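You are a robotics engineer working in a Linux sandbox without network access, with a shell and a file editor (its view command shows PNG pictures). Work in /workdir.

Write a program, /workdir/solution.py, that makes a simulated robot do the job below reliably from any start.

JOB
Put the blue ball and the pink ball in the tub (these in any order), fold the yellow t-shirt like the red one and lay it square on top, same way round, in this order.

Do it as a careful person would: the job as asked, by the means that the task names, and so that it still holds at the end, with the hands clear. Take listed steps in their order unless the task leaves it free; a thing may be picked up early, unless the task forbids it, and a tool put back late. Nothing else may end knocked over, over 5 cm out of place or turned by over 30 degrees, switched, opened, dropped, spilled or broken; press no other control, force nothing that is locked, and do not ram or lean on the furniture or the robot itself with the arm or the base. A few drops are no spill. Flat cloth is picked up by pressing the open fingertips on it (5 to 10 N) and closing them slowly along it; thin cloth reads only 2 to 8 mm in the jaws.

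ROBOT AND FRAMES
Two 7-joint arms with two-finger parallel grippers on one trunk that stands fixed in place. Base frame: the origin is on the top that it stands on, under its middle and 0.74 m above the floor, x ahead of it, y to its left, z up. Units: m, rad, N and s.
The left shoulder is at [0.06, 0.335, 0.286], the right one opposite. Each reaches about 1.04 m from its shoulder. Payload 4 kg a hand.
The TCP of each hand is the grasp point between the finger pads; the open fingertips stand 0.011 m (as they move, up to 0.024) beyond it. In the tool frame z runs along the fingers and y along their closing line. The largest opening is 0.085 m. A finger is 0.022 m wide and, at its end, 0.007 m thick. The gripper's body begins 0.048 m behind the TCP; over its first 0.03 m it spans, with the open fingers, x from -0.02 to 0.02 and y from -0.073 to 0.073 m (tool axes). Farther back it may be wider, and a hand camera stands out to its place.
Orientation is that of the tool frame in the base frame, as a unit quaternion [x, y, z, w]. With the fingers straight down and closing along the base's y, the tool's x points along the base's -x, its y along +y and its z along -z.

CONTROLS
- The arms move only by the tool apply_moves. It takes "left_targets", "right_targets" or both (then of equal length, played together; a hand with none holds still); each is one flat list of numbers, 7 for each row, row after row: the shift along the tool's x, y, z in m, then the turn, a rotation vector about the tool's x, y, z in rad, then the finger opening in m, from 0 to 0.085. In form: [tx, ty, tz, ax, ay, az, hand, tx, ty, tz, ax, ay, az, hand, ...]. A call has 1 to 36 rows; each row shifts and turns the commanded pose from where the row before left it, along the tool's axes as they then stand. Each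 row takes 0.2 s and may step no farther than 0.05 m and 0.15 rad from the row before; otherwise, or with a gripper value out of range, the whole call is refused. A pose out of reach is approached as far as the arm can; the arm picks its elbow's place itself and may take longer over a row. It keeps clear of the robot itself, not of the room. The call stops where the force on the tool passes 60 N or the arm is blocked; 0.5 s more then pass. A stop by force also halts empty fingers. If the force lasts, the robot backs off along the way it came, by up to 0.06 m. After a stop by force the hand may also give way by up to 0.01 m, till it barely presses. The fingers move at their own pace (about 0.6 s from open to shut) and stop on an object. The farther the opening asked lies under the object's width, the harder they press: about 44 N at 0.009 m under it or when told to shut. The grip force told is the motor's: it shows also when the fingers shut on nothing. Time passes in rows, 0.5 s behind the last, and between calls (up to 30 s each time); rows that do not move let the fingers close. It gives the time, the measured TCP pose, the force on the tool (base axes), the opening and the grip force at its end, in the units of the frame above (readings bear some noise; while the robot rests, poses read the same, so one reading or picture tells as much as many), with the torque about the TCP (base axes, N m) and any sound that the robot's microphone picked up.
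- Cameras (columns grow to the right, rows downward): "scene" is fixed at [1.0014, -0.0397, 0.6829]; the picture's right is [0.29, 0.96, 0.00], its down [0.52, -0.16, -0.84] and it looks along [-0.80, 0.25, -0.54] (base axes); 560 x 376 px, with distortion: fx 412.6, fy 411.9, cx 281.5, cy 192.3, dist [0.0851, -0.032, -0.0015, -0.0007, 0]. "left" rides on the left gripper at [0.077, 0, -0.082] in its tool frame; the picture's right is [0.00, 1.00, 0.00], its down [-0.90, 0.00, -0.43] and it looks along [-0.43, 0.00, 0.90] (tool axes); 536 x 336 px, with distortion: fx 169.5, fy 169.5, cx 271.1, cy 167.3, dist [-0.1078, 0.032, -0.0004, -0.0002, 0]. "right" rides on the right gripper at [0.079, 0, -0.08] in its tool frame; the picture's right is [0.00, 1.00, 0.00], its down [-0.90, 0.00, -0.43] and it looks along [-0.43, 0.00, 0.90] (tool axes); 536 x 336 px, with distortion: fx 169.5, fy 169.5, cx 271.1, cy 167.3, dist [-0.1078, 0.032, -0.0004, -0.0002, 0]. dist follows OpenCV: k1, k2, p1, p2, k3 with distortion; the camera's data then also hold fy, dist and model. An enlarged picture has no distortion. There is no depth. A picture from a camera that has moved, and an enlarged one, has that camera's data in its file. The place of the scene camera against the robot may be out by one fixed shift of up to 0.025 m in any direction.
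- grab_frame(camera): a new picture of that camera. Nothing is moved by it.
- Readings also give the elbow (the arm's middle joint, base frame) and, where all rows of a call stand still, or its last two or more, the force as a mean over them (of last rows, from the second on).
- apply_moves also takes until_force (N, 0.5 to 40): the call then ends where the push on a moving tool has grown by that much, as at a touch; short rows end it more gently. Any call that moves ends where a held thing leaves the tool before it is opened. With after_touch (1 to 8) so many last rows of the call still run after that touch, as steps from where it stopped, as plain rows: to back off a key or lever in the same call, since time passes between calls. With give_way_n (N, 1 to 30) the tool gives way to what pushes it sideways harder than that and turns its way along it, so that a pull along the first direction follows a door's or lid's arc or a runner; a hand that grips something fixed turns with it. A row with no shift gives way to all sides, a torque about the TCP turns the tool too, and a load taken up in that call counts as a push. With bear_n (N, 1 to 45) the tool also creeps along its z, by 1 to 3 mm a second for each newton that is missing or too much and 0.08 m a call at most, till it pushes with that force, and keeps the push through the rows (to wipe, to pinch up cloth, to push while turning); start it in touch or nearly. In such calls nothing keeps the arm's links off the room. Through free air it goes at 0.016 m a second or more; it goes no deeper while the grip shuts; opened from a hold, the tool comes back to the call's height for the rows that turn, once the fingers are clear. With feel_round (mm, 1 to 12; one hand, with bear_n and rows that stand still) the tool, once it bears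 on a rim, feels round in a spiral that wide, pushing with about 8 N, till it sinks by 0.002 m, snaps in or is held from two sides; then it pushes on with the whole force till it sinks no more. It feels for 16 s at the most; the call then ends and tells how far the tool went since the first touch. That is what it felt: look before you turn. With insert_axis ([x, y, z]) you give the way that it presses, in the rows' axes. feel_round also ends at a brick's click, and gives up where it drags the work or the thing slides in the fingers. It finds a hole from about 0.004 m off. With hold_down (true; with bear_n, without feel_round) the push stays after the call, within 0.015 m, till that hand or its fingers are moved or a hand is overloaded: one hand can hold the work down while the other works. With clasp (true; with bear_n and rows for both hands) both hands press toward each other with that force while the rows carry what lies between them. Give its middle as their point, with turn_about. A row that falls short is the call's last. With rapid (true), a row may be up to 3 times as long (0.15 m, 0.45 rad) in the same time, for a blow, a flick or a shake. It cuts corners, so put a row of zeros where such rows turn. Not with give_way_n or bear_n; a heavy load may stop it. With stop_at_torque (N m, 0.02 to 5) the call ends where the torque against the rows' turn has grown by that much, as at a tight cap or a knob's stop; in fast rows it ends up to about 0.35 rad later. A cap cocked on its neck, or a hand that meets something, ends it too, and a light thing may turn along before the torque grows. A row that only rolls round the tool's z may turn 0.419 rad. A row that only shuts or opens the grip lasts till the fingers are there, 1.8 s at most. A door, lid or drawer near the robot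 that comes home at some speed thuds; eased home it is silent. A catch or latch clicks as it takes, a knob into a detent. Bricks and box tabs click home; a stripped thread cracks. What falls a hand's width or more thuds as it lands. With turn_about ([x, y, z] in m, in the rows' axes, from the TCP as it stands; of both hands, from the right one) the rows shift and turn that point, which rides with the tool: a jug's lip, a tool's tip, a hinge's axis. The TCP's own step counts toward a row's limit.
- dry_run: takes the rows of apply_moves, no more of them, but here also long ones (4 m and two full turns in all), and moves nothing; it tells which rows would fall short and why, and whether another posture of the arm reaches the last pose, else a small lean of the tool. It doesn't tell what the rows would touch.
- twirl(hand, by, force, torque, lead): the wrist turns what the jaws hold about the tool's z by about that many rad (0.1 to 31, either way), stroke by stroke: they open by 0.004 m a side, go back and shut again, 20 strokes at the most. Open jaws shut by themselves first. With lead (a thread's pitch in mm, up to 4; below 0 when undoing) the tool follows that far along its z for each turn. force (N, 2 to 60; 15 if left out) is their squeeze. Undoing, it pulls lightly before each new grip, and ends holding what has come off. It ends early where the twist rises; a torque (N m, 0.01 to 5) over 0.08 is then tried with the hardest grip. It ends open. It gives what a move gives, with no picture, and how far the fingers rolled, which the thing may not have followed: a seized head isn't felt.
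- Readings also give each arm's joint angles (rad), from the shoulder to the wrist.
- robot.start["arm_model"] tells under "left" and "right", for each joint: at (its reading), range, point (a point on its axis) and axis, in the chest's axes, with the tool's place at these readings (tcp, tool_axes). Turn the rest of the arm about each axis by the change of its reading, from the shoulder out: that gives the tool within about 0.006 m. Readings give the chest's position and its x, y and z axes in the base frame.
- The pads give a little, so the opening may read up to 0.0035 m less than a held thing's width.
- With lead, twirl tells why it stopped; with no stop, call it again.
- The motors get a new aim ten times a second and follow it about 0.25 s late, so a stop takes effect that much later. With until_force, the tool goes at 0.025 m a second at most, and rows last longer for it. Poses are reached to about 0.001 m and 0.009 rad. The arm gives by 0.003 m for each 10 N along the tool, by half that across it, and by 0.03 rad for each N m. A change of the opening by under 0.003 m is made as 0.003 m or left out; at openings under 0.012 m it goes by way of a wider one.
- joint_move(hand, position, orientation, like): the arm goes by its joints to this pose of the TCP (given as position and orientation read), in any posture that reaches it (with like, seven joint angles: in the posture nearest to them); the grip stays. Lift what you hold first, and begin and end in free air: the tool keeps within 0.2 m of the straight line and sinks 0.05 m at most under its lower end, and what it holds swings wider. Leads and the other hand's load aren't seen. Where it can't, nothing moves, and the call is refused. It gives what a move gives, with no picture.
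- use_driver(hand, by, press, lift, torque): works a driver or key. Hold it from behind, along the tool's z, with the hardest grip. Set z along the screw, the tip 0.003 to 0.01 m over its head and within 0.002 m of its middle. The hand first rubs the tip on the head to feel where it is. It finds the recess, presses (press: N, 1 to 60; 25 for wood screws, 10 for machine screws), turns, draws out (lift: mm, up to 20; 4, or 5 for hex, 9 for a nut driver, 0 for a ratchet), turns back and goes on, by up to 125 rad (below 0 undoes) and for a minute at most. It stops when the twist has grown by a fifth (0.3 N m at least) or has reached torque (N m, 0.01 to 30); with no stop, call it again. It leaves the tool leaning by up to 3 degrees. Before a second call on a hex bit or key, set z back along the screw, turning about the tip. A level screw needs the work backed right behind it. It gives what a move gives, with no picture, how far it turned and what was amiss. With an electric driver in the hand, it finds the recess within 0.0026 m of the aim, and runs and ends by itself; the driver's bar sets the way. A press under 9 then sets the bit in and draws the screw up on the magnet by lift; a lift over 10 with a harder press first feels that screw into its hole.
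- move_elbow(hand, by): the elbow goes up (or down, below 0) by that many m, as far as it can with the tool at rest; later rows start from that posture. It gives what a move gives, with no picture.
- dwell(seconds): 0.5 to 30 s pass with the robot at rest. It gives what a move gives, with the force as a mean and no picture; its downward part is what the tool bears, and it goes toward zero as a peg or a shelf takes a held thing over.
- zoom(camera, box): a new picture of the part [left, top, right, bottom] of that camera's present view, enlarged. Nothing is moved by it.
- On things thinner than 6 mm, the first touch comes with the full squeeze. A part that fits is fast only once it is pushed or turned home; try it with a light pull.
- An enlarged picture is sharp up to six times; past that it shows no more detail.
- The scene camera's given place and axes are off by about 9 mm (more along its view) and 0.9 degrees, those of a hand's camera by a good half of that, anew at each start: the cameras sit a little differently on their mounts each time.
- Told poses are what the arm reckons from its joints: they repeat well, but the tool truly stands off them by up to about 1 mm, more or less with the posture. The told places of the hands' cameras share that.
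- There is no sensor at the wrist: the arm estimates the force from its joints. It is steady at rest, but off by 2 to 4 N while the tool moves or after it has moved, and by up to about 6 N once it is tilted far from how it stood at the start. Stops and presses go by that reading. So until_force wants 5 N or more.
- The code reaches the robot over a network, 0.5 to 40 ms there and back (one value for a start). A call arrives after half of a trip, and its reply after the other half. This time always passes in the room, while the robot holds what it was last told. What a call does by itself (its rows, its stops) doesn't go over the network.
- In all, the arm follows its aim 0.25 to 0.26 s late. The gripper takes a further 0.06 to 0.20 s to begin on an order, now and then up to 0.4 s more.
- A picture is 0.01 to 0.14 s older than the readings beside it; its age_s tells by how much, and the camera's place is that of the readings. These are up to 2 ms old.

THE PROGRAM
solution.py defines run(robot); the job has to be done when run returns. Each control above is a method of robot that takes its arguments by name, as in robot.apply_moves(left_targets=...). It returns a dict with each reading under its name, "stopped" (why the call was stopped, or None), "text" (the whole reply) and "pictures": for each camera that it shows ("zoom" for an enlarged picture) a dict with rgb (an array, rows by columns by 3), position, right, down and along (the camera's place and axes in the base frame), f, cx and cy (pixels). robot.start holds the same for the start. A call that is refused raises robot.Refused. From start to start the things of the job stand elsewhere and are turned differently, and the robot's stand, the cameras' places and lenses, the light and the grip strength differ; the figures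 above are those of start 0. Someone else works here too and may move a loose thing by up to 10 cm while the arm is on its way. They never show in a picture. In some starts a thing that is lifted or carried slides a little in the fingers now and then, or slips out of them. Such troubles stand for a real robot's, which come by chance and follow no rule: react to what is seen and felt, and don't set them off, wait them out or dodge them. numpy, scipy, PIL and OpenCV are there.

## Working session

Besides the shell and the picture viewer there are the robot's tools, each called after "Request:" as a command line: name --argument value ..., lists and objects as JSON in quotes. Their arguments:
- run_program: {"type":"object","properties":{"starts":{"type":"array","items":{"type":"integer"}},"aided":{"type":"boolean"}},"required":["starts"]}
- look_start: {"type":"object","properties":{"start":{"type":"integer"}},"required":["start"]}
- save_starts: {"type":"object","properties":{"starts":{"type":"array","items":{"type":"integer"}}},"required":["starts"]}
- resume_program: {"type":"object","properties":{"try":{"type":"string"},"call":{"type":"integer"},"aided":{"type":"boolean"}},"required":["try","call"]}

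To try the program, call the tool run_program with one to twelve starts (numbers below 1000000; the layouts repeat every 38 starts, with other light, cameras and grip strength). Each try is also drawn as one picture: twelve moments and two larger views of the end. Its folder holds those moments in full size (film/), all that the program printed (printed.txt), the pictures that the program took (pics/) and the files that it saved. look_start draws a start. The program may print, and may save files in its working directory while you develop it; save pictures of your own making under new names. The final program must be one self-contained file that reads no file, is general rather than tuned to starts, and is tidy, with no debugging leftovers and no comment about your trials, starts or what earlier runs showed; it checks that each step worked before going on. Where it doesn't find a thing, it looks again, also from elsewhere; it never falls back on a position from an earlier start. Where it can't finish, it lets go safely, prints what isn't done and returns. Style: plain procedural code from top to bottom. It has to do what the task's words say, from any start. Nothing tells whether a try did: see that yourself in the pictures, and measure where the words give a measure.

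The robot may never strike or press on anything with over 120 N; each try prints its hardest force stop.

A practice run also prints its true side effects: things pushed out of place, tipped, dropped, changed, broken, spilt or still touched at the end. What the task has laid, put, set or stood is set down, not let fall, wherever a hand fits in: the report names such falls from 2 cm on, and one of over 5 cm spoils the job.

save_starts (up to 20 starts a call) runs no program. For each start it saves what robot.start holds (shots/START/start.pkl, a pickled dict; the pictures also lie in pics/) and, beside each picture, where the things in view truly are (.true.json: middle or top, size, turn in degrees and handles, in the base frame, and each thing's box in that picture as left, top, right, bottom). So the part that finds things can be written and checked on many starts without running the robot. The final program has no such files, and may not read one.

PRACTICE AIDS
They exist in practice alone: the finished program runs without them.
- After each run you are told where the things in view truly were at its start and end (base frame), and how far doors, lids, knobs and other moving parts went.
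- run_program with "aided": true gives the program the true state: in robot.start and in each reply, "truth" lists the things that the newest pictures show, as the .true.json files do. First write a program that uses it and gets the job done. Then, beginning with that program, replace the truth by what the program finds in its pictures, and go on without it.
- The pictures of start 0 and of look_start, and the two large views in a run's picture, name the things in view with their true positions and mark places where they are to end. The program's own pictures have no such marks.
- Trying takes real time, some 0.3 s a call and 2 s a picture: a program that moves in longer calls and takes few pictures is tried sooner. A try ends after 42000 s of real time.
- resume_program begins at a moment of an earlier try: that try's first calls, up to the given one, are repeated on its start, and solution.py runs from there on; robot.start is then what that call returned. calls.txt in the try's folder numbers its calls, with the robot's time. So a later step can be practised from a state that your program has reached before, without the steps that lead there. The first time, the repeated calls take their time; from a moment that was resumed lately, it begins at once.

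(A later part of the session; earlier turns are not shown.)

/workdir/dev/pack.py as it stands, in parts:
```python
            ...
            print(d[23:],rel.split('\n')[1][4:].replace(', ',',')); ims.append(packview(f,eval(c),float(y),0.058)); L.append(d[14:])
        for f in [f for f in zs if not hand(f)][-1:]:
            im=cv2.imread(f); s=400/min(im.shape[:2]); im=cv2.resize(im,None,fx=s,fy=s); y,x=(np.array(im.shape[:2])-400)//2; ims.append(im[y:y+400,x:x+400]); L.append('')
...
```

Request:
run_program --starts '[5,14,15,16,17,18,20,22,24,25,26,28]' --aided true

```text
start 5: the program ran to its end; ended at 464 s after 208 calls; force stops 0; side effects: none; picture: runs/058_start5/film.png
truly, at the start (base frame, m): blue ball middle [0.294, 0.568, 0.024], turned 117.0 degrees; tub top [0.24, 0.755, 0.004], turned 72.0 degrees; pink ball middle [0.313, 0.384, 0.024], turned 33.0 degrees; yellow t-shirt middle [0.151, -0.091, 0.029], its own corners (two of the hem, then the upper outer ends) [[0.22, -0.059, 0.002], [0.189, -0.053, 0.001], [0.1, -0.125, 0.001], [0.232, -0.02, 0.002]], the middle of its top edge [0.219, -0.108, 0.036], 23% lying open; folded red t-shirt middle [0.106, 0.551, 0.031], turned 99.0 degrees; folded green t-shirt middle [0.094, 0.54, 0.01], turned 96.0 degrees
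truly, at the end (base frame, m): blue ball middle [0.223, 0.724, 0.028], turned -179.0 degrees; tub top [0.24, 0.755, 0.004], turned 72.0 degrees; pink ball middle [0.245, 0.788, 0.028], turned 78.0 degrees; yellow t-shirt middle [0.113, 0.547, 0.056], its own corners (two of the hem, then the upper outer ends) [[0.017, 0.497, 0.047], [0.019, 0.556, 0.051], [0.092, 0.498, 0.052], [0.086, 0.534, 0.052]], the middle of its top edge [0.009, 0.527, 0.044], 26% lying open; folded red t-shirt middle [0.103, 0.546, 0.031], turned 96.0 degrees; folded green t-shirt middle [0.091, 0.537, 0.01], turned 94.0 degrees; tub middle [0.24, 0.755, 0.015], turned 72.0 degrees
balls True 52; edge 0.37400000000000005 52; spread True 168; strip True 257; room True 273; bring True 320; page True 358; neat True 385; back True 458;

start 14: the program ran to its end; ended at 493 s after 216 calls; force stops 0; side effects: none; picture: runs/058_start14/film.png
truly, at the start (base frame, m): blue ball middle [0.334, 0.379, 0.024], turned 15.0 degrees; tub top [0.317, 0.704, 0.004], turned 126.0 degrees; pink ball middle [0.317, 0.491, 0.024], turned 77.0 degrees; yellow t-shirt middle [0.305, -0.08, 0.029], its own corners (two of the hem, then the upper outer ends) [[0.378, -0.059, 0.002], [0.348, -0.048, 0.001], [0.249, -0.106, 0.001], [0.396, -0.023, 0.002]], the middle of its top edge [0.37, -0.107, 0.036], 23% lying open; tub middle [0.317, 0.704, 0.015], turned 126.0 degrees; folded red t-shirt middle [0.086, 0.592, 0.031], turned 106.0 degrees
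truly, at the end (base frame, m): blue ball middle [0.32, 0.718, 0.029], turned -79.0 degrees; tub top [0.322, 0.7, 0.004], turned 125.0 degrees; pink ball middle [0.343, 0.67, 0.028], turned -70.0 degrees; yellow t-shirt middle [0.08, 0.591, 0.056], its own corners (two of the hem, then the upper outer ends) [[-0.005, 0.538, 0.044], [0.026, 0.602, 0.055], [0.023, 0.584, 0.05], [0.061, 0.584, 0.057]], the middle of its top edge [-0.033, 0.573, 0.043], 28% lying open; folded red t-shirt middle [0.08, 0.587, 0.031], turned 96.0 degrees; folded green t-shirt middle [0.068, 0.58, 0.01], turned 94.0 degrees; tub middle [0.322, 0.7, 0.015], turned 125.0 degrees
balls True 84; edge 0.466 84; spread True 199; strip True 283; room True 294; bring True 360; page True 386; neat True 396; back True 487;

start 15: the program ran to its end; ended at 1015 s after 404 calls; force stops 0; side effects: none; picture: runs/058_start15/film.png
truly, at the start (base frame, m): blue ball middle [0.369, 0.483, 0.024], turned -143.0 degrees; tub top [0.348, 0.61, 0.004], turned 92.0 degrees; pink ball middle [0.28, 0.391, 0.024], turned -92.0 degrees; yellow t-shirt middle [0.228, -0.164, 0.029], its own corners (two of the hem, then the upper outer ends) [[0.303, -0.176, 0.002], [0.281, -0.153, 0.001], [0.166, -0.163, 0.001], [0.334, -0.151, 0.002]], the middle of its top edge [0.274, -0.216, 0.036], 23% lying open; tub middle [0.348, 0.61, 0.015], turned 92.0 degrees; folded red t-shirt middle [0.143, 0.567, 0.031], turned 107.0 degrees; folded green t-shirt middle [0.134, 0.556, 0.01], turned 104.0 degrees
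truly, at the end (base frame, m): blue ball middle [0.337, 0.631, 0.029], turned -145.0 degrees; tub top [0.346, 0.611, 0.004], turned 92.0 degrees; pink ball middle [0.352, 0.574, 0.028], turned 25.0 degrees; yellow t-shirt middle [0.095, 0.564, 0.054], its own corners (two of the hem, then the upper outer ends) [[0.013, 0.539, 0.043], [0.04, 0.566, 0.047], [0.055, 0.542, 0.049], [0.067, 0.576, 0.057]], the middle of its top edge [-0.001, 0.541, 0.014], 26% lying open; folded red t-shirt middle [0.13, 0.564, 0.031], turned 105.0 degrees; folded green t-shirt middle [0.122, 0.572, 0.01], turned 130.0 degrees; tub middle [0.346, 0.611, 0.015], turned 92.0 degrees
balls True 52; edge 0.48200000000000004 52; spread True 164; strip False 241; spread True 345; strip True 388; room True 400; bring True 460; page True 482; square True 509; square True 534; neat False 543; spread True 711; strip True 758; room True 769; bring True 805; page True 836; square True 875; square True 902; neat False 913; back False 1007; Not done: the yellow t-shirt does not lie neatly folded on the pile
Not done: the pile and the tub are not both back in their places

start 16: the program ran to its end; ended at 1001 s after 384 calls; force stops 0; side effects: none; picture: runs/058_start16/film.png
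truly, at the start (base frame, m): blue ball middle [0.28, 0.292, 0.024], turned -165.0 degrees; tub top [0.337, 0.588, 0.004], turned 108.0 degrees; pink ball middle [0.371, 0.431, 0.024], turned -128.0 degrees; yellow t-shirt middle [0.206, -0.125, 0.029], its own corners (two of the hem, then the upper outer ends) [[0.28, -0.142, 0.002], [0.259, -0.118, 0.001], [0.144, -0.122, 0.001], [0.313, -0.118, 0.002]], the middle of its top edge [0.25, -0.18, 0.036], 23% lying open; tub middle [0.337, 0.588, 0.015], turned 108.0 degrees; folded red t-shirt middle [0.123, 0.549, 0.031], turned 109.0 degrees
truly, at the end (base frame, m): blue ball middle [0.343, 0.602, 0.029], turned 99.0 degrees; tub top [0.343, 0.584, 0.004], turned 107.0 degrees; pink ball middle [0.353, 0.549, 0.028], turned 154.0 degrees; yellow t-shirt middle [0.128, 0.551, 0.055], its own corners (two of the hem, then the upper outer ends) [[0.037, 0.529, 0.049], [0.076, 0.582, 0.06], [0.082, 0.531, 0.053], [0.094, 0.562, 0.057]], the middle of its top edge [0.018, 0.525, 0.043], 28% lying open; folded red t-shirt middle [0.118, 0.542, 0.031], turned 96.0 degrees; folded green t-shirt middle [0.106, 0.534, 0.01], turned 93.0 degrees; tub middle [0.343, 0.584, 0.015], turned 107.0 degrees
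balls True 60; edge 0.464 60; spread True 175; strip True 255; room True 267; bring True 329; page True 356; neat False 366; spread True 590; strip True 635; room False 645; spread True 757; strip True 800; room True 813; bring True 851; page True 878; neat True 901; back True 990;

start 17: the program ran to its end; ended at 453 s after 189 calls; force stops 0; side effects: none; picture: runs/058_start17/film.png
truly, at the start (base frame, m): blue ball middle [0.384, 0.55, 0.024], turned 69.0 degrees; tub top [0.326, 0.725, 0.004], turned 90.0 degrees; pink ball middle [0.38, 0.301, 0.024], turned -173.0 degrees; yellow t-shirt middle [0.289, -0.041, 0.029], its own corners (two of the hem, then the upper outer ends) [[0.362, -0.063, 0.002], [0.343, -0.038, 0.001], [0.228, -0.032, 0.001], [0.397, -0.042, 0.002]], the middle of its top edge [0.329, -0.099, 0.036], 23% lying open; tub middle [0.326, 0.725, 0.015], turned 90.0 degrees
truly, at the end (base frame, m): blue ball middle [0.338, 0.714, 0.029], turned 149.0 degrees; tub top [0.328, 0.729, 0.004], turned 90.0 degrees; pink ball middle [0.338, 0.768, 0.031], turned -104.0 degrees; yellow t-shirt middle [0.124, 0.55, 0.054], its own corners (two of the hem, then the upper outer ends) [[0.055, 0.507, 0.052], [0.044, 0.551, 0.051], [0.087, 0.498, 0.051], [0.085, 0.565, 0.054]], the middle of its top edge [0.007, 0.545, 0.042], 28% lying open; folded red t-shirt middle [0.122, 0.548, 0.031], turned 96.0 degrees; folded green t-shirt middle [0.11, 0.54, 0.01], turned 94.0 degrees
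balls True 56; edge 0.47600000000000003 56; spread True 166; strip True 244; room True 255; bring True 317; page True 342; neat True 352; back True 446;

start 18: the program ran to its end; ended at 474 s after 203 calls; force stops 0; side effects: none; picture: runs/058_start18/film.png
truly, at the start (base frame, m): blue ball middle [0.335, 0.287, 0.024], turned 129.0 degrees; tub top [0.38, 0.706, 0.004], turned 94.0 degrees; pink ball middle [0.405, 0.439, 0.024], turned 1.0 degrees; yellow t-shirt middle [0.3, -0.023, 0.029], its own corners (two of the hem, then the upper outer ends) [[0.374, -0.037, 0.002], [0.353, -0.014, 0.001], [0.238, -0.02, 0.001], [0.406, -0.013, 0.002]], the middle of its top edge [0.345, -0.076, 0.036], 23% lying open; folded red t-shirt middle [0.155, 0.568, 0.031], turned 96.0 degrees; tub middle [0.38, 0.706, 0.015], turned 94.0 degrees; folded green t-shirt middle [0.143, 0.559, 0.01], turned 94.0 degrees
truly, at the end (base frame, m): blue ball middle [0.39, 0.721, 0.029], turned -147.0 degrees; tub top [0.381, 0.704, 0.004], turned 93.0 degrees; pink ball middle [0.383, 0.668, 0.028], turned 63.0 degrees; yellow t-shirt middle [0.148, 0.571, 0.055], its own corners (two of the hem, then the upper outer ends) [[0.073, 0.517, 0.051], [0.051, 0.575, 0.049], [0.122, 0.63, 0.053], [0.111, 0.575, 0.055]], the middle of its top edge [0.036, 0.566, 0.043], 27% lying open; folded red t-shirt middle [0.147, 0.562, 0.031], turned 95.0 degrees; folded green t-shirt middle [0.136, 0.555, 0.01], turned 93.0 degrees
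balls True 62; edge 0.468 62; spread True 174; strip True 256; room True 270; bring True 330; page True 355; neat True 364; back True 469;

start 20: the program ran to its end; ended at 493 s after 204 calls; force stops 0; side effects: none; picture: runs/058_start20/film.png
truly, at the start (base frame, m): blue ball middle [0.34, 0.251, 0.024], turned 116.0 degrees; tub top [0.325, 0.623, 0.004], turned 96.0 degrees; pink ball middle [0.32, 0.365, 0.024], turned -49.0 degrees; yellow t-shirt middle [0.286, -0.15, 0.029], its own corners (two of the hem, then the upper outer ends) [[0.36, -0.131, 0.002], [0.331, -0.119, 0.001], [0.23, -0.175, 0.001], [0.378, -0.095, 0.002]], the middle of its top edge [0.35, -0.179, 0.036], 23% lying open; tub middle [0.325, 0.623, 0.015], turned 96.0 degrees
truly, at the end (base frame, m): blue ball middle [0.331, 0.661, 0.031], turned -155.0 degrees; tub top [0.326, 0.621, 0.004], turned 95.0 degrees; pink ball middle [0.335, 0.605, 0.029], turned 35.0 degrees; yellow t-shirt middle [0.07, 0.551, 0.055], its own corners (two of the hem, then the upper outer ends) [[0.015, 0.509, 0.049], [0.009, 0.539, 0.052], [0.044, 0.591, 0.055], [0.033, 0.57, 0.064]], the middle of its top edge [-0.05, 0.529, 0.028], 29% lying open; folded red t-shirt middle [0.072, 0.555, 0.031], turned 98.0 degrees; folded green t-shirt middle [0.06, 0.545, 0.01], turned 95.0 degrees; tub middle [0.326, 0.621, 0.015], turned 95.0 degrees
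balls True 56; edge 0.47000000000000003 56; spread True 180; strip True 254; room True 268; bring True 332; page True 357; square True 383; neat True 393; back True 486;

start 22: the program ran to its end; ended at 997 s after 397 calls; force stops 0; side effects: none; picture: runs/058_start22/film.png
truly, at the start (base frame, m): blue ball middle [0.325, 0.277, 0.024], turned 87.0 degrees; tub top [0.316, 0.609, 0.004], turned 116.0 degrees; pink ball middle [0.282, 0.424, 0.024], turned 157.0 degrees; yellow t-shirt middle [0.253, -0.193, 0.029], its own corners (two of the hem, then the upper outer ends) [[0.323, -0.165, 0.002], [0.293, -0.157, 0.001], [0.2, -0.225, 0.001], [0.337, -0.127, 0.002]], the middle of its top edge [0.32, -0.214, 0.036], 23% lying open; tub middle [0.316, 0.609, 0.015], turned 116.0 degrees; folded red t-shirt middle [0.085, 0.548, 0.031], turned 117.0 degrees; folded green t-shirt middle [0.078, 0.543, 0.01], turned 114.0 degrees
truly, at the end (base frame, m): blue ball middle [0.329, 0.572, 0.028], turned 84.0 degrees; tub top [0.319, 0.608, 0.004], turned 115.0 degrees; pink ball middle [0.305, 0.616, 0.029], turned 72.0 degrees; yellow t-shirt middle [0.085, 0.534, 0.058], its own corners (two of the hem, then the upper outer ends) [[0.029, 0.468, 0.046], [0.016, 0.499, 0.049], [0.038, 0.552, 0.057], [0.051, 0.549, 0.068]], the middle of its top edge [-0.022, 0.508, 0.044], 28% lying open; folded red t-shirt middle [0.079, 0.538, 0.031], turned 106.0 degrees; folded green t-shirt middle [0.071, 0.528, 0.01], turned 104.0 degrees; tub middle [0.319, 0.608, 0.015], turned 115.0 degrees
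balls True 62; edge 0.47000000000000003 62; spread True 383; strip True 465; room True 477; bring True 542; page True 570; square False 592; square True 621; neat False 631; spread True 768; strip True 811; room True 825; bring True 854; page True 880; neat True 890; back True 990;

start 24: the program ran to its end; ended at 443 s after 180 calls; force stops 0; side effects: none; picture: runs/058_start24/film.png
truly, at the start (base frame, m): blue ball middle [0.311, 0.491, 0.024], turned 176.0 degrees; tub top [0.336, 0.77, 0.004], turned 93.0 degrees; pink ball middle [0.324, 0.64, 0.024], turned -91.0 degrees; yellow t-shirt middle [0.21, 0.036, 0.029], its own corners (two of the hem, then the upper outer ends) [[0.283, 0.018, 0.002], [0.263, 0.042, 0.001], [0.148, 0.041, 0.001], [0.317, 0.041, 0.002]], the middle of its top edge [0.252, -0.02, 0.036], 23% lying open; folded red t-shirt middle [0.105, 0.691, 0.031], turned 87.0 degrees; folded green t-shirt middle [0.095, 0.691, 0.01], turned 84.0 degrees; tub middle [0.336, 0.77, 0.015], turned 93.0 degrees
truly, at the end (base frame, m): blue ball middle [0.342, 0.779, 0.029], turned -107.0 degrees; tub top [0.337, 0.768, 0.004], turned 92.0 degrees; pink ball middle [0.331, 0.728, 0.029], turned -71.0 degrees; yellow t-shirt middle [0.095, 0.668, 0.054], its own corners (two of the hem, then the upper outer ends) [[0.014, 0.631, 0.045], [0.01, 0.679, 0.047], [0.04, 0.661, 0.055], [0.058, 0.635, 0.05]], the middle of its top edge [-0.021, 0.658, 0.035], 31% lying open; folded red t-shirt middle [0.099, 0.67, 0.031], turned 96.0 degrees; folded green t-shirt middle [0.089, 0.65, 0.01], turned 94.0 degrees
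balls True 49; edge 0.416 49; spread True 158; strip True 235; room True 246; bring True 318; page True 343; neat True 353; back True 436;

start 25: the program ran to its end; ended at 1458 s after 578 calls; force stops 0; side effects: none; picture: runs/058_start25/film.png
truly, at the start (base frame, m): blue ball middle [0.311, 0.327, 0.024], turned 6.0 degrees; tub top [0.38, 0.583, 0.004], turned 82.0 degrees; pink ball middle [0.336, 0.225, 0.024], turned -5.0 degrees; yellow t-shirt middle [0.276, -0.096, 0.029], its own corners (two of the hem, then the upper outer ends) [[0.345, -0.065, 0.002], [0.314, -0.058, 0.001], [0.224, -0.13, 0.001], [0.357, -0.026, 0.002]], the middle of its top edge [0.344, -0.114, 0.036], 22% lying open; tub middle [0.38, 0.583, 0.015], turned 82.0 degrees; folded red t-shirt middle [0.127, 0.548, 0.031], turned 101.0 degrees; folded green t-shirt middle [0.116, 0.536, 0.01], turned 99.0 degrees
truly, at the end (base frame, m): blue ball middle [0.366, 0.566, 0.029], turned 60.0 degrees; tub top [0.377, 0.581, 0.004], turned 83.0 degrees; pink ball middle [0.373, 0.622, 0.031], turned 40.0 degrees; yellow t-shirt middle [0.138, 0.553, 0.056], its own corners (two of the hem, then the upper outer ends) [[0.044, 0.545, 0.049], [0.063, 0.578, 0.047], [0.111, 0.595, 0.062], [0.095, 0.546, 0.066]], the middle of its top edge [0.028, 0.53, 0.043], 26% lying open; folded red t-shirt middle [0.12, 0.544, 0.031], turned 92.0 degrees; folded green t-shirt middle [0.111, 0.536, 0.01], turned 92.0 degrees; tub middle [0.377, 0.581, 0.015], turned 83.0 degrees
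balls True 49; edge 0.468 49; spread True 171; strip True 245; room True 260; bring True 322; page True 349; square True 378; neat False 388; spread True 745; strip True 791; room True 804; bring True 841; page True 867; neat False 876; spread True 1223; strip True 1268; room True 1282; bring True 1305; page True 1338; neat True 1361; back True 1450;

start 26: the program ran to its end; ended at 460 s after 201 calls; force stops 0; side effects: ld pile tipped; ld pile on the floor; ld pile on the floor; ld tee on the floor; ld pile was pushed out of place; ld pile was pushed out of place; picture: runs/058_start26/film.png
truly, at the start (base frame, m): blue ball middle [0.277, 0.557, 0.024], turned 82.0 degrees; tub top [0.322, 0.696, 0.004], turned 98.0 degrees; pink ball middle [0.216, 0.289, 0.024], turned -51.0 degrees; yellow t-shirt middle [0.274, -0.092, 0.029], its own corners (two of the hem, then the upper outer ends) [[0.347, -0.071, 0.002], [0.317, -0.06, 0.001], [0.218, -0.118, 0.001], [0.364, -0.034, 0.002]], the middle of its top edge [0.339, -0.119, 0.036], 22% lying open; folded red t-shirt middle [0.05, 0.583, 0.031], turned 68.0 degrees; folded green t-shirt middle [0.04, 0.579, 0.01], turned 66.0 degrees; tub middle [0.322, 0.696, 0.015], turned 98.0 degrees
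truly, at the end (base frame, m): blue ball middle [0.312, 0.817, 0.029], turned 177.0 degrees; tub top [0.32, 0.805, 0.004], turned 98.0 degrees; pink ball middle [0.318, 0.767, 0.028], turned 170.0 degrees; yellow t-shirt middle [0.568, 0.507, -0.724], its own corners (two of the hem, then the upper outer ends) [[0.578, 0.583, -0.725], [0.543, 0.612, -0.724], [0.574, 0.505, -0.707], [0.559, 0.546, -0.722]], the middle of its top edge [0.641, 0.587, -0.738], 25% lying open
balls True 57; edge 0.424 57; spread True 168; strip True 250; room True 262; bring True 328; page True 358; neat True 369; back False 450; Not done: the pile and the tub are not both back in their places

start 28: the program ran to its end; ended at 475 s after 197 calls; force stops 0; side effects: none; picture: runs/058_start28/film.png
truly, at the start (base frame, m): blue ball middle [0.283, 0.358, 0.024], turned -95.0 degrees; tub top [0.372, 0.572, 0.004], turned 118.0 degrees; pink ball middle [0.323, 0.287, 0.024], turned -5.0 degrees; yellow t-shirt middle [0.214, -0.135, 0.029], its own corners (two of the hem, then the upper outer ends) [[0.283, -0.105, 0.002], [0.252, -0.097, 0.001], [0.161, -0.169, 0.001], [0.296, -0.066, 0.002]], the middle of its top edge [0.281, -0.154, 0.036], 23% lying open; tub middle [0.372, 0.572, 0.015], turned 118.0 degrees; folded red t-shirt middle [0.151, 0.557, 0.031], turned 113.0 degrees; folded green t-shirt middle [0.143, 0.55, 0.01], turned 110.0 degrees
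truly, at the end (base frame, m): blue ball middle [0.377, 0.558, 0.029], turned -167.0 degrees; tub top [0.378, 0.569, 0.004], turned 117.0 degrees; pink ball middle [0.37, 0.607, 0.031], turned -50.0 degrees; yellow t-shirt middle [0.151, 0.556, 0.056], its own corners (two of the hem, then the upper outer ends) [[0.077, 0.517, 0.045], [0.047, 0.58, 0.045], [0.098, 0.567, 0.057], [0.127, 0.572, 0.065]], the middle of its top edge [0.051, 0.522, 0.043], 27% lying open; folded red t-shirt middle [0.147, 0.548, 0.031], turned 101.0 degrees; folded green t-shirt middle [0.136, 0.538, 0.01], turned 99.0 degrees; tub middle [0.378, 0.569, 0.015], turned 117.0 degrees
balls True 60; edge 0.462 60; spread True 170; strip True 249; room True 261; bring True 326; page True 352; neat True 376; back True 466;
```

```bash
cd /workdir; awk '/STAGE neat/{f=1} f' runs/058_start26/log.txt | sed -E 's/ q7.*//; s/ real [0-9]+s//' | cut -c1-170 | head -60; python dev/pack.py 058_start5,058_start14,058_start17,058_start18,058_start20,058_start24,058_start28 6
```

```text
STAGE neat True 369
[t=370.7 n=4 strain 0.000@0] 
     L [0.226, 0.209, 0.366] yaw 0 lean [8.0, 0.0] err [-1.0, -1.0, -0.0] w=0.0848 F=[1.8, 1.0, 0.4]
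PILE [0.286, 0.206, 90.0, 0.214, 0.182, 0.06]
RED [0.291, 0.21, 0.031] 178.0
GREEN [0.292, 0.2, 0.01] 175.0
[t=375.3 n=12 strain 0.000@0] 
     L [0.314, 0.314, 0.233] yaw 50 lean [-7.0, -9.0] err [-0.0, -2.0, 1.0] w=0.0848 F=[1.3, 0.5, 0.0]
     R [0.262, -0.12, 0.2] yaw 50 lean [10.0, 0.0] err [-2.0, 0.0, -1.0] w=0.04 F=[-0.9, -1.8, -2.0]
[t=383.2 n=36 strain 0.000@0] 
     L [0.421, 0.113, 0.007] yaw 14 lean [-26.0, -3.0] err [0.0, -1.0, 1.0] w=0.0 F=[2.9, 0.2, 0.5]
     R [0.151, 0.167, 0.007] yaw 14 lean [20.0, 0.0] err [-4.0, 1.0, -0.0] w=0.0 F=[-1.9, 0.3, -0.8]
[t=385.7 n=6 strain 0.000@0] 
     L [0.493, 0.111, 0.124] yaw 10 lean [-26.0, -2.0] err [0.0, -0.0, 0.0] w=0.0 F=[0.8, -0.1, -1.0]
     R [0.091, 0.174, 0.129] yaw 10 lean [20.0, 0.0] err [-2.0, 0.0, -1.0] w=0.0 F=[-0.8, 0.7, -2.3]
[t=391.7 n=25 strain 0.000@0] 
     L [0.223, 0.206, 0.366] yaw 0 lean [8.0, 0.0] err [-1.0, -1.0, 0.0] w=0.0853 F=[1.3, 0.1, 0.8]
     R [0.36, -0.33, 0.286] yaw 0 lean [0.0, 0.0] err [1.0, 1.0, -1.0] w=0.04 F=[-0.5, 0.4, 1.3]
PILE [0.28, 0.16, 23.199, 0.216, 0.184, 0.06]
RED [0.286, 0.156, 0.031] 110.0
GREEN [0.278, 0.148, 0.01] 108.0
[t=394.0 n=3 strain 0.000@0] 
     L [0.248, 0.284, 0.369] yaw 0 lean [5.0, 0.0] err [-1.0, -2.0, -0.0] w=0.0772 F=[1.4, -0.5, -0.2]
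     R [0.343, -0.273, 0.263] yaw 15 lean [0.0, 3.0] err [0.0, 2.0, -1.0] w=0.048 F=[1.3, -0.4, 1.1]
   JOINT left [0.27, -0.36, 0.0, 1.86, 0.02, 1.56, -0.27] [0.262, -0.361, -0.01, 1.861, 0.023, 1.557, -0.272] None
   ELBOW left 0.13 0.23 -> [0.01 0.09] 3.6 s [ 1.1 -0.4  0.4]
[t=400.5 n=11 strain 0.000@19] 
     L [0.36, 0.635, 0.386] yaw 0 lean [-0.0, -0.0] err [-0.0, 0.0, -0.0] w=0.0404 F=[1.3, -0.7, -0.3]
     R [0.268, -0.014, 0.079] yaw 83 lean [1.0, 23.0] err [-1.0, 2.0, -1.0] w=0.0853 F=[-0.8, 0.4, 2.0]
   ELBOW right 0.08 0.16 -> [0.05 0.25] 1.7 s [ 0.3  0.4 -0.5]
[t=404.8 n=3 strain 0.049@18] 
     L [0.36, 0.635, 0.386] yaw 0 lean [0.0, 0.0] err [-0.0, 0.0, -0.0] w=0.0404 F=[1.1, -0.7, -0.5]
     R [0.27, 0.003, 0.009] yaw 83 lean [3.0, 26.0] err [-2.0, 1.0, -0.0] w=0.0853 F=[-1.3, 1.6, -0.6]
   ELBOW right 0.21 0.22 -> [0.05 0.05] 3.6 s [ 0.2  0.9 -0.9]
[t=409.1 n=1 strain 0.056@18] 
     L [0.36, 0.635, 0.386] yaw 0 lean [0.0, 0.0] err [-0.0, 0.0, -0.0] w=0.0404 F=[1.3, -0.9, -0.5]
     R [0.271, 0.011, -0.006] yaw 83 lean [3.0, 26.0] err [-2.0, 1.0, -1.0] w=0.0853 F=[-0.2, -0.2, 0.7]
[t=416.7 n=31 strain 0.056@18] 
     R [0.285, 0.467, -0.006] yaw 83 lean [3.0, 26.0] err [-3.0, 3.0, -1.0] w=0.0853 F=[0.9, 0.4, 1.6]
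    ['heard: thud, thud']
[t=418.8 n=5 strain 0.000@12] 
     R [0.283, 0.445, 0.17] yaw 83 lean [3.0, 24.0] err [-4.0, 2.0, -2.0] w=0.0853 F=[-2.2, 1.4, 0.3]
[t=424.8 n=24 strain 0.000@12] 
     L [0.23, 0.56, 0.366] yaw 20 lean [7.0, 3.0] err [0.0, -0.0, 0.0] w=0.0853 F=[2.5, -0.6, -0.2]
     R [0.36, -0.33, 0.286] yaw 0 lean [0.0, 0.0] err [1.0, 3.0, -1.0] w=0.0392 F=[-0.1, 1.5, 1.1]
[t=427.9 n=11 strain 0.000@0] 
     L [0.258, 0.526, 0.366] yaw 60 lean [4.0, 7.0] err [0.0, -0.0, 0.0] w=0.0853 F=[0.3, 2.0, 0.6]
[t=432.4 n=17 strain 0.000@0] 
     L [0.23, 0.603, 0.366] yaw -20 lean [7.0, -3.0] err [-0.0, 0.0, -0.0] w=0.0853 F=[0.7, 0.5, 0.2]
[t=435.5 n=11 strain 0.000@0] 
     L [0.18, 0.528, 0.366] yaw 20 lean [7.0, 3.0] err [-0.0, 1.0, 0.0] w=0.0853 F=[2.0, 1.6, 2.4]
[t=438.6 n=11 strain 0.000@0] 
     L [0.237, 0.25, 0.366] yaw 0 lean [8.0, 0.0] err [-0.0, 0.0, -0.0] w=0.0853 F=[1.0, 1.4, -0.1]
[t=443.4 n=16 strain 0.000@0] 
     L [0.14, 0.778, 0.366] yaw 20 lean [7.0, 3.0] err [1.0, -0.0, -0.0] w=0.0853 F=[0.1, -0.2, 0.7]
[t=447.3 n=11 strain 0.000@0] 
     R [0.217, -0.05, 0.366] yaw 0 lean [8.0, 0.0] err [0.0, 2.0, -2.0] w=0.0853 F=[0.4, 0.0, -2.1]
[t=449.9 n=9 strain 0.000@0] 
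     R [0.237, -0.28, 0.366] yaw 0 lean [8.0, 0.0] err [1.0, 2.0, -2.0] w=0.0853 F=[1.2, 0.0, -0.8]
PILE None
14 centre [1,4,56] corners [[-89,-41,44],[-51,20,55],[-57,3,50],[-19,-1,58]] neck [-113,-2,43]
14 centre [0,4,56] corners [[-90,-40,44],[-52,21,55],[-57,3,50],[-19,-1,57]] neck [-114,-2,43]
17 centre [3,3,55] corners [[-71,-33,53],[-77,12,51],[-39,-44,51],[-35,21,54]] neck [-113,11,42]
17 centre [2,2,54] corners [[-71,-34,52],[-77,11,51],[-40,-46,51],[-35,21,54]] neck [-115,9,42]
18 centre [3,10,55] corners [[-77,-36,51],[-94,22,49],[-16,70,54],[-33,17,55]] neck [-109,16,43]
18 centre [2,9,55] corners [[-78,-38,51],[-95,21,49],[-19,70,53],[-35,16,55]] neck [-110,14,43]
20 centre [6,3,55] corners [[-63,-38,49],[-63,-7,51],[-20,40,56],[-26,26,64]] neck [-120,15,38]
20 centre [-2,-4,55] corners [[-61,-38,49],[-64,-8,51],[-23,40,56],[-35,19,65]] neck [-124,-9,31]
20 centre [-3,-4,55] corners [[-63,-38,49],[-65,-7,52],[-23,40,55],[-37,20,64]] neck [-124,-9,28]
24 centre [-4,-2,54] corners [[-89,-29,46],[-87,17,47],[-60,-3,56],[-44,-31,50]] neck [-120,1,36]
24 centre [-4,-2,54] corners [[-89,-30,45],[-88,18,47],[-60,-3,55],[-44,-31,50]] neck [-121,1,35]
28 centre [6,8,56] corners [[-75,-16,45],[-91,51,45],[-45,30,57],[-14,28,65]] neck [-99,-5,43]
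28 centre [5,7,56] corners [[-75,-17,45],[-92,50,45],[-44,28,57],[-15,27,65]] neck [-99,-7,43]
5 centre [12,1,56] corners [[-90,-39,47],[-81,20,51],[-15,-46,52],[-17,-9,52]] neck [-95,-8,45]
5 centre [10,0,56] corners [[-91,-40,47],[-82,19,51],[-16,-47,52],[-18,-10,52]] neck [-95,-9,44]
```

View /workdir/view/a.png

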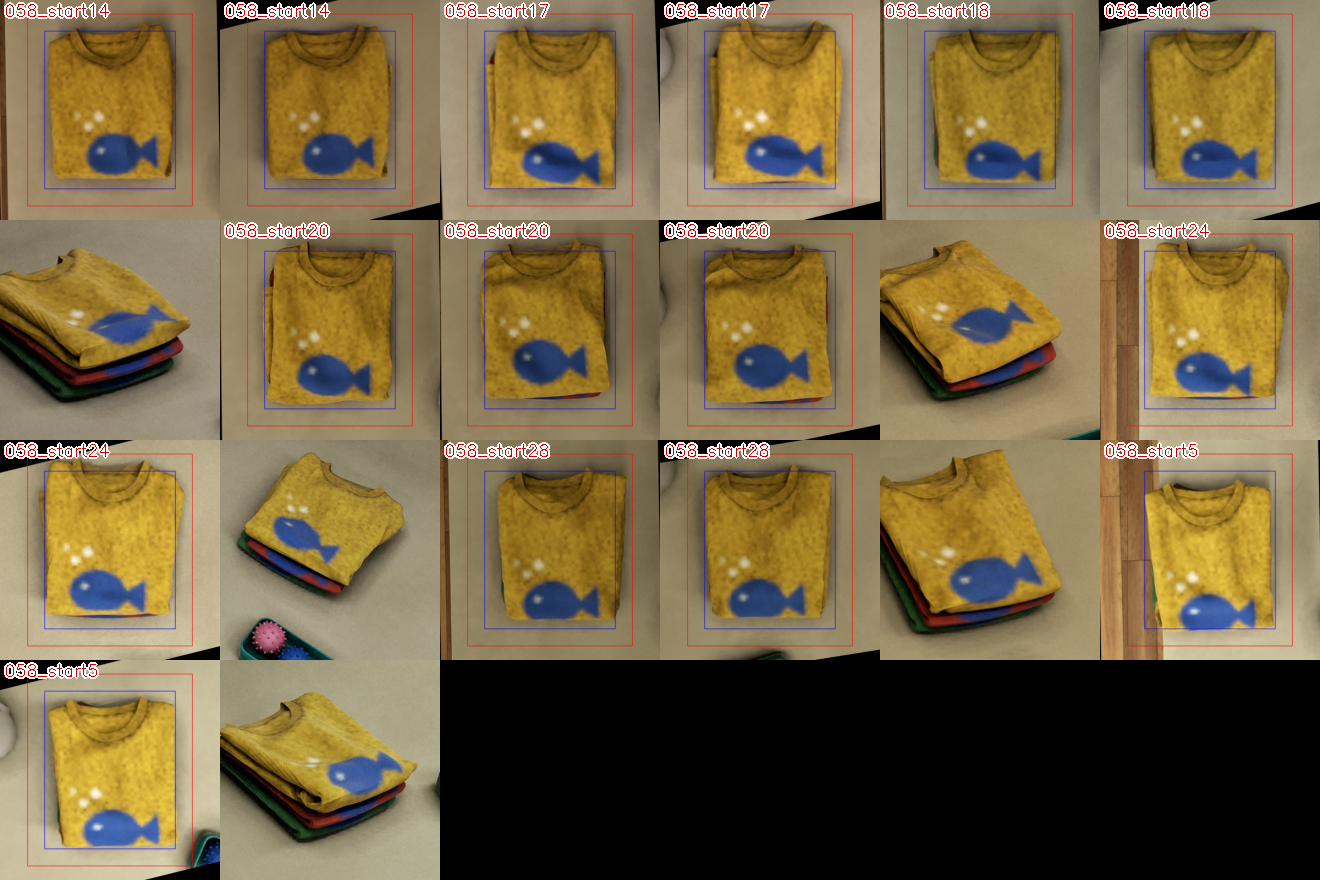

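```bash
cd /workdir; ls runs/058_start26/film; for d in runs/05[3-8]_*; do awk '/STAGE neat/{s=""} /^(PILE|RED)/{s=s $0 ";"} END{print FILENAME, s}' $d/log.txt | sed -E 's/runs\///; s/\/log.txt//; s/start//; s/, 0\.[0-9]+, 0\.[0-9]+, 0\.0(6|42)\]/]/g; s/, 0\.031//g; s/, /,/g; s/RED [^;]*;//g; s/PILE //g' | cut -c1-170; done | grep '\['
```

```text
00_0s.png
01_25s.png
02_44s.png
03_78s.png
04_96s.png
05_131s.png
06_168s.png
07_220s.png
08_266s.png
09_336s.png
10_398s.png
11_460s.png
053_1 [0.303,0.204,93.9];[0.308,0.184,32.905];[0.312,0.173,19.747];[0.295,0.613,14.826];[0.077,0.607,22.714];
053_3 [0.299,0.215,90.0];[0.308,0.191,26.565];[0.334,0.648,-5.042];[0.084,0.66,0.0];
053_4 [0.312,0.238,85.236];[0.308,0.602,5.711];[0.296,0.637,5.906];[0.133,0.669,10.954];
053_6 [0.293,0.216,90.0];[0.301,0.595,4.764];[0.29,0.643,5.711];[0.218,0.648,9.462];
053_8 [0.28,0.215,90.0];[0.276,0.152,21.037];[0.304,0.549,6.116];[0.18,0.539,5.042];
055_12 [0.291,0.217,90.0];[0.301,0.186,26.565];[0.327,0.598,3.013];[0.091,0.595,5.711];
055_21 [0.296,0.214,90.0];[0.301,0.55,6.34];[0.068,0.549,8.13];
055_27 [0.296,0.205,91.507];[0.296,0.173,33.69];[0.294,0.164,23.199];[0.31,0.547,3.013];[0.29,0.594,6.34];[0.144,0.588,7.125];
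055_31 [0.282,0.204,86.82];[0.277,0.16,14.036];[0.302,0.571,1.909];[0.13,0.56,0.0];
055_9 [0.295,0.203,90.0];[0.293,0.171,22.38];[0.289,0.581,10.491];[0.114,0.572,16.189];
056_13 [0.289,0.218,90.0];[0.298,0.191,32.471];[0.305,0.183,23.629];[0.31,0.603,5.194];[0.175,0.599,7.125];
057_11 [0.296,0.201,92.121];[0.288,0.159,20.556];[0.304,0.637,2.603];[0.104,0.656,9.462];
057_23 [0.281,0.195,86.82];[0.269,0.15,14.036];[0.309,0.541,0.0];[0.082,0.535,2.726];
057_37 [0.28,0.217,85.236];[0.287,0.169,9.462];[0.304,0.526,-1.848];[0.038,0.522,2.603];
057_7 [0.285,0.222,86.424];[0.295,0.172,12.095];[0.328,0.584,-10.305];[0.087,0.587,-11.768];
058_14 [0.291,0.201,90.0];[0.288,0.167,18.435];[0.304,0.593,4.086];[0.071,0.586,5.711];
058_15 [0.282,0.201,84.806];[0.25,0.161,14.036];[0.285,0.561,14.036];[0.093,0.563,11.768];
058_16 [0.285,0.214,87.614];[0.288,0.17,16.699];[0.302,0.561,6.71];[0.116,0.549,6.34];
058_17 [0.287,0.2,88.264];[0.281,0.161,15.945];[0.304,0.558,3.094];[0.112,0.548,5.711];
058_18 [0.286,0.207,90.0];[0.278,0.158,20.136];[0.309,0.573,4.574];[0.14,0.563,5.711];
058_20 [0.297,0.194,91.432];[0.289,0.158,16.858];[0.3,0.549,7.125];[0.061,0.548,9.462];
058_22 [0.295,0.214,90.0];[0.295,0.175,34.509];[0.294,0.163,20.772];[0.289,0.542,12.875];[0.076,0.529,16.699];
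058_24 [0.289,0.199,90.0];[0.282,0.16,14.036];[0.309,0.643,0.0];[0.087,0.672,5.194];
058_25 [0.289,0.224,90.0];[0.301,0.192,23.629];[0.316,0.558,2.49];[0.125,0.545,0.0];
058_26 [0.286,0.206,90.0];[0.28,0.16,23.199];None;
058_28 [0.283,0.211,90.0];[0.287,0.161,17.103];[0.29,0.564,9.462];[0.147,0.554,12.529];
058_5 [0.288,0.216,90.0];[0.296,0.183,26.565];[0.315,0.554,6.34];[0.106,0.545,7.907];
```

View /workdir/runs/058_start26/film.png

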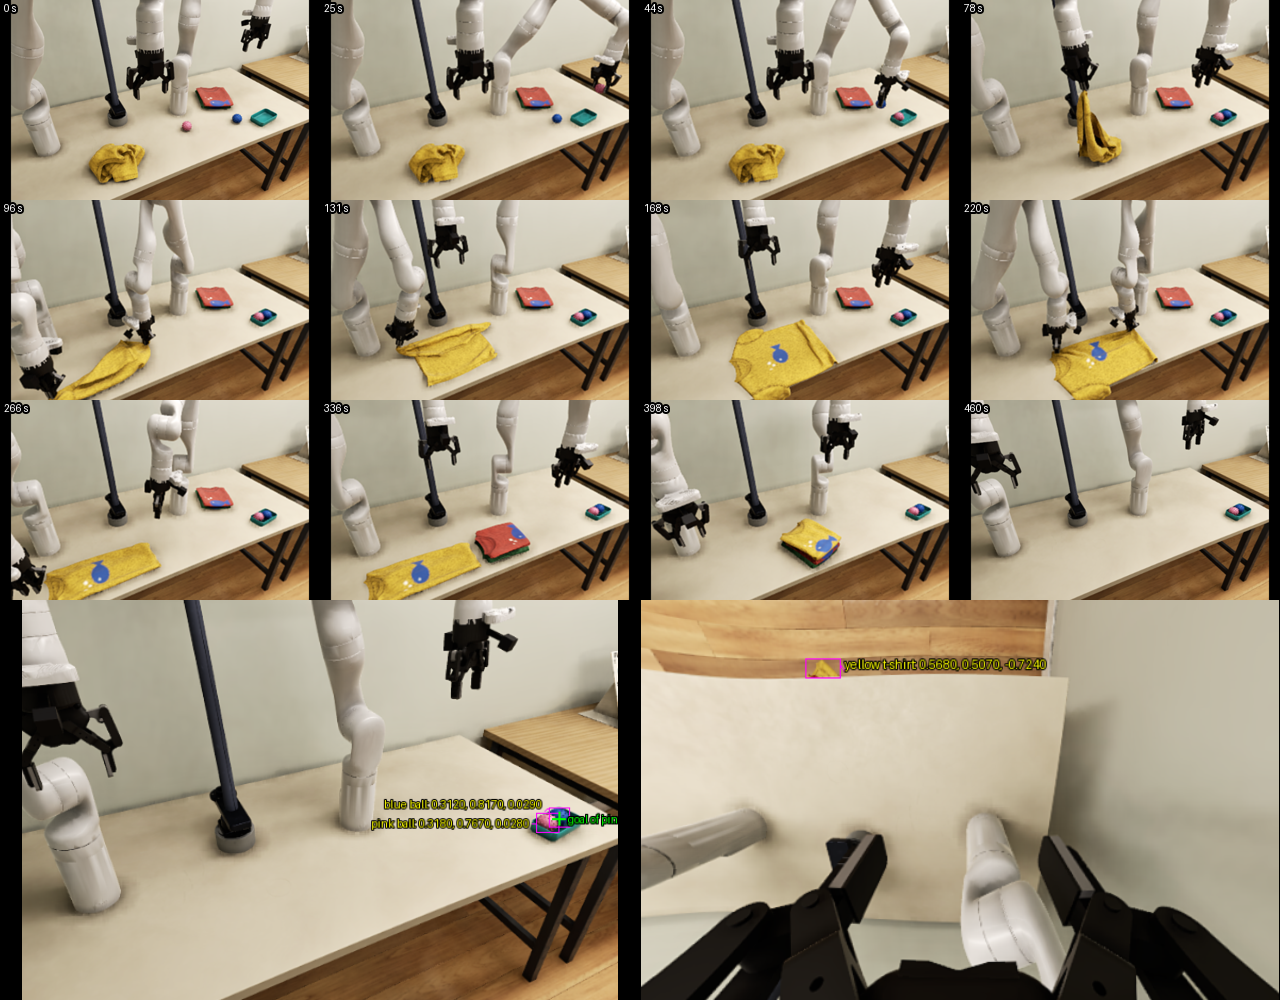

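```bash
cd /workdir; for k in 15 16 22 25; do echo "== $k"; grep -E "^(GAUGE|PACK|STAGE (page|room False|strip False))" runs/058_start$k/log.txt | grep -B1 -E "^(PACK|STAGE)" | grep -vE "^(--|STAGE page)" | cut -c1-190; done; sed -i 's/for f in \[f for f in zs if not hand(f)\]\[-1:\]:/for f in [f for f in zs if not hand(f)][-1:]*(len(sys.argv)<4):/' dev/pack.py; python dev/pack.py 058_start15,058_start16,058_start22,058_start25 6 x > /dev/null
```

```text
== 15
GAUGE [ 0.266 -0.008] 92 neck -8 hem 243 242 241 240 241 242 0 | top 179 196 187 188 195 198 0 | near 68 68 58 67 65 65 | far 94 90 90 92 90 89 |
STAGE strip False 241
GAUGE [ 0.294 -0.167] 90 neck -5 hem 0 241 239 235 233 229 231 | top 54 187 179 177 181 181 182 | near 103 101 102 102 96 97 | far 83 87 84 82 82 79 |
PACK tips -120 -70 -128 34 | shoulders -95 -77 -107 69 | fold 106 106 106 110 108 | far -98 -98 -96 -96 -94 -94 -92 -92 -92 | near 118 118 116 112 112 112 112 112 108 | [-0.     0.017] False
PACK tips -120 -54 -124 50 | shoulders -95 -68 -101 84 | fold 90 88 108 100 98 | far -84 -84 -84 -82 -82 -84 -86 -86 -88 | near 120 118 112 110 108 110 110 110 110 | [-0.     0.005] False
PACK tips -130 -46 -124 56 | shoulders -107 -66 -98 88 | fold 84 106 108 96 96 | far -86 -86 -84 -84 -82 -84 -86 -86 -50 | near 122 120 116 112 110 112 112 112 112 | [-0.     0.002] False
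GAUGE [ 0.287 -0.171] 90 neck 1 hem 222 242 242 233 233 237 0 | top 174 188 184 179 183 187 0 | near 80 82 81 83 81 76 | far 90 90 89 89 89 86 |
PACK tips -117 -38 -113 60 | shoulders -94 -58 -88 74 | fold 103 133 135 139 105 | far -80 -82 -82 -84 -84 -82 -80 -80 -84 | near 98 100 98 100 98 94 96 94 92 | [-0.005 -0.002] False
PACK tips -119 -34 -109 60 | shoulders -97 -54 -83 79 | fold 93 135 135 139 151 | far -80 -82 -84 -84 -84 -86 -84 -86 -82 | near 100 100 100 96 98 96 92 90 90 | [-0.01  -0.008] False
PACK tips -117 -32 -105 72 | shoulders -96 -58 -81 75 | fold 81 81 83 93 95 | far -82 -82 -84 -86 -84 -86 -86 -88 0 | near 98 100 96 100 98 94 92 92 92 | [-0.    -0.011] False
== 16
GAUGE [ 0.287 -0.17 ] 90 neck -7 hem 0 244 240 238 234 236 86 | top 166 188 176 176 184 188 176 | near 91 91 89 89 83 81 | far 85 83 83 79 77 75 |
PACK tips -118 -48 -114 46 | shoulders -95 -62 -88 82 | fold 98 98 100 88 84 | far -80 -82 -82 -82 -82 -82 -80 -80 -84 | near 104 104 102 100 100 100 98 98 96 | [-0.     0.001] False
GAUGE [0.26  0.004] 84 neck -6 hem 0 237 238 233 226 229 0 | top 180 199 188 187 193 189 180 | near 85 85 83 81 81 78 | far 90 84 82 81 80 79 |
STAGE room False 645
GAUGE [ 0.285 -0.172] 88 neck -8 hem 237 240 241 222 227 230 0 | top 165 184 173 172 181 182 0 | near 82 82 83 82 80 79 | far 85 85 83 83 83 83 |
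PACK tips -109 -50 -107 44 | shoulders -85 -60 -83 66 | fold 103 101 105 109 109 | far -80 -80 -80 -80 -82 -82 -78 -76 -78 | near 86 98 98 98 98 94 92 90 86 | [-0.     0.009] True
== 22
GAUGE [ 0.295 -0.172] 89 neck -13 hem 236 238 237 234 230 233 0 | top 178 188 177 178 189 181 158 | near 94 85 85 82 82 79 | far 98 95 93 92 89 87 |
PACK tips -123 -69 -133 25 | shoulders -97 -86 -113 63 | fold 103 111 111 109 107 | far -105 -105 -105 -103 -99 -97 -97 -97 -93 | near 111 111 109 105 103 101 99 101 97 | [-0.     0.023] Fal
PACK tips -121 -57 -133 33 | shoulders -93 -82 -113 67 | fold 101 105 107 99 93 | far -105 -107 -103 -105 -105 -103 -103 -101 -99 | near 113 111 105 95 95 93 91 99 91 | [-0.     0.015] False
PACK tips -127 -39 -119 65 | shoulders -105 -67 -93 96 | fold 99 109 111 107 105 | far -99 -99 -97 -99 -99 -99 -99 -97 -95 | near 119 113 109 101 101 97 95 101 93 | [-0.    -0.012] False
GAUGE [ 0.292 -0.181] 84 neck -11 hem 57 243 239 239 233 238 0 | top 172 181 169 170 183 186 0 | near 73 77 78 80 76 73 | far 91 88 86 86 85 85 |
PACK tips -114 -47 -117 53 | shoulders -90 -68 -94 74 | fold 104 101 104 101 104 | far -103 -103 -102 -101 -97 -94 -92 -89 -86 | near 91 90 88 85 83 84 83 83 84 | [-0.    -0.014] True
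== 25
GAUGE [ 0.311 -0.185] 85 neck 7 hem 0 234 234 224 227 235 209 | top 0 177 177 168 170 180 171 | near 102 97 96 94 91 89 | far 84 80 79 79 74 69 |
PACK tips -125 -58 -121 34 | shoulders -102 -80 -95 72 | fold 89 105 107 103 89 | far -102 -100 -98 -96 -92 -88 -86 -86 -82 | near 122 118 114 110 104 100 96 90 82 | [-0.     0.017] False
PACK tips -125 -40 -115 64 | shoulders -104 -72 -88 94 | fold 73 109 113 105 69 | far -98 -92 -94 -90 -90 -90 -88 -88 -42 | near 132 122 114 110 106 102 96 88 56 | [-0. -0.] False
GAUGE [ 0.293 -0.177] 90 neck 8 hem 0 245 243 241 239 246 70 | top 0 175 179 171 173 184 172 | near 88 91 89 86 84 77 | far 84 83 81 78 74 75 |
PACK tips -119 -48 -119 46 | shoulders -95 -62 -95 68 | fold 97 103 105 93 81 | far -86 -86 -88 -88 -86 -86 -84 -84 -84 | near 90 90 90 90 90 90 90 90 90 | [-0.    -0.002] False
GAUGE [ 0.29  -0.175] 89 neck -1 hem 0 242 238 239 241 244 0 | top 0 178 173 169 175 182 0 | near 79 83 84 85 85 82 | far 79 79 84 83 81 78 |
PACK tips -103 -55 -101 37 | shoulders -79 -67 -76 61 | fold 107 111 113 105 107 | far -87 -85 -83 -83 -81 -79 -77 -75 -79 | near 83 93 91 91 89 87 87 85 83 | [-0.004  0.011] True
```

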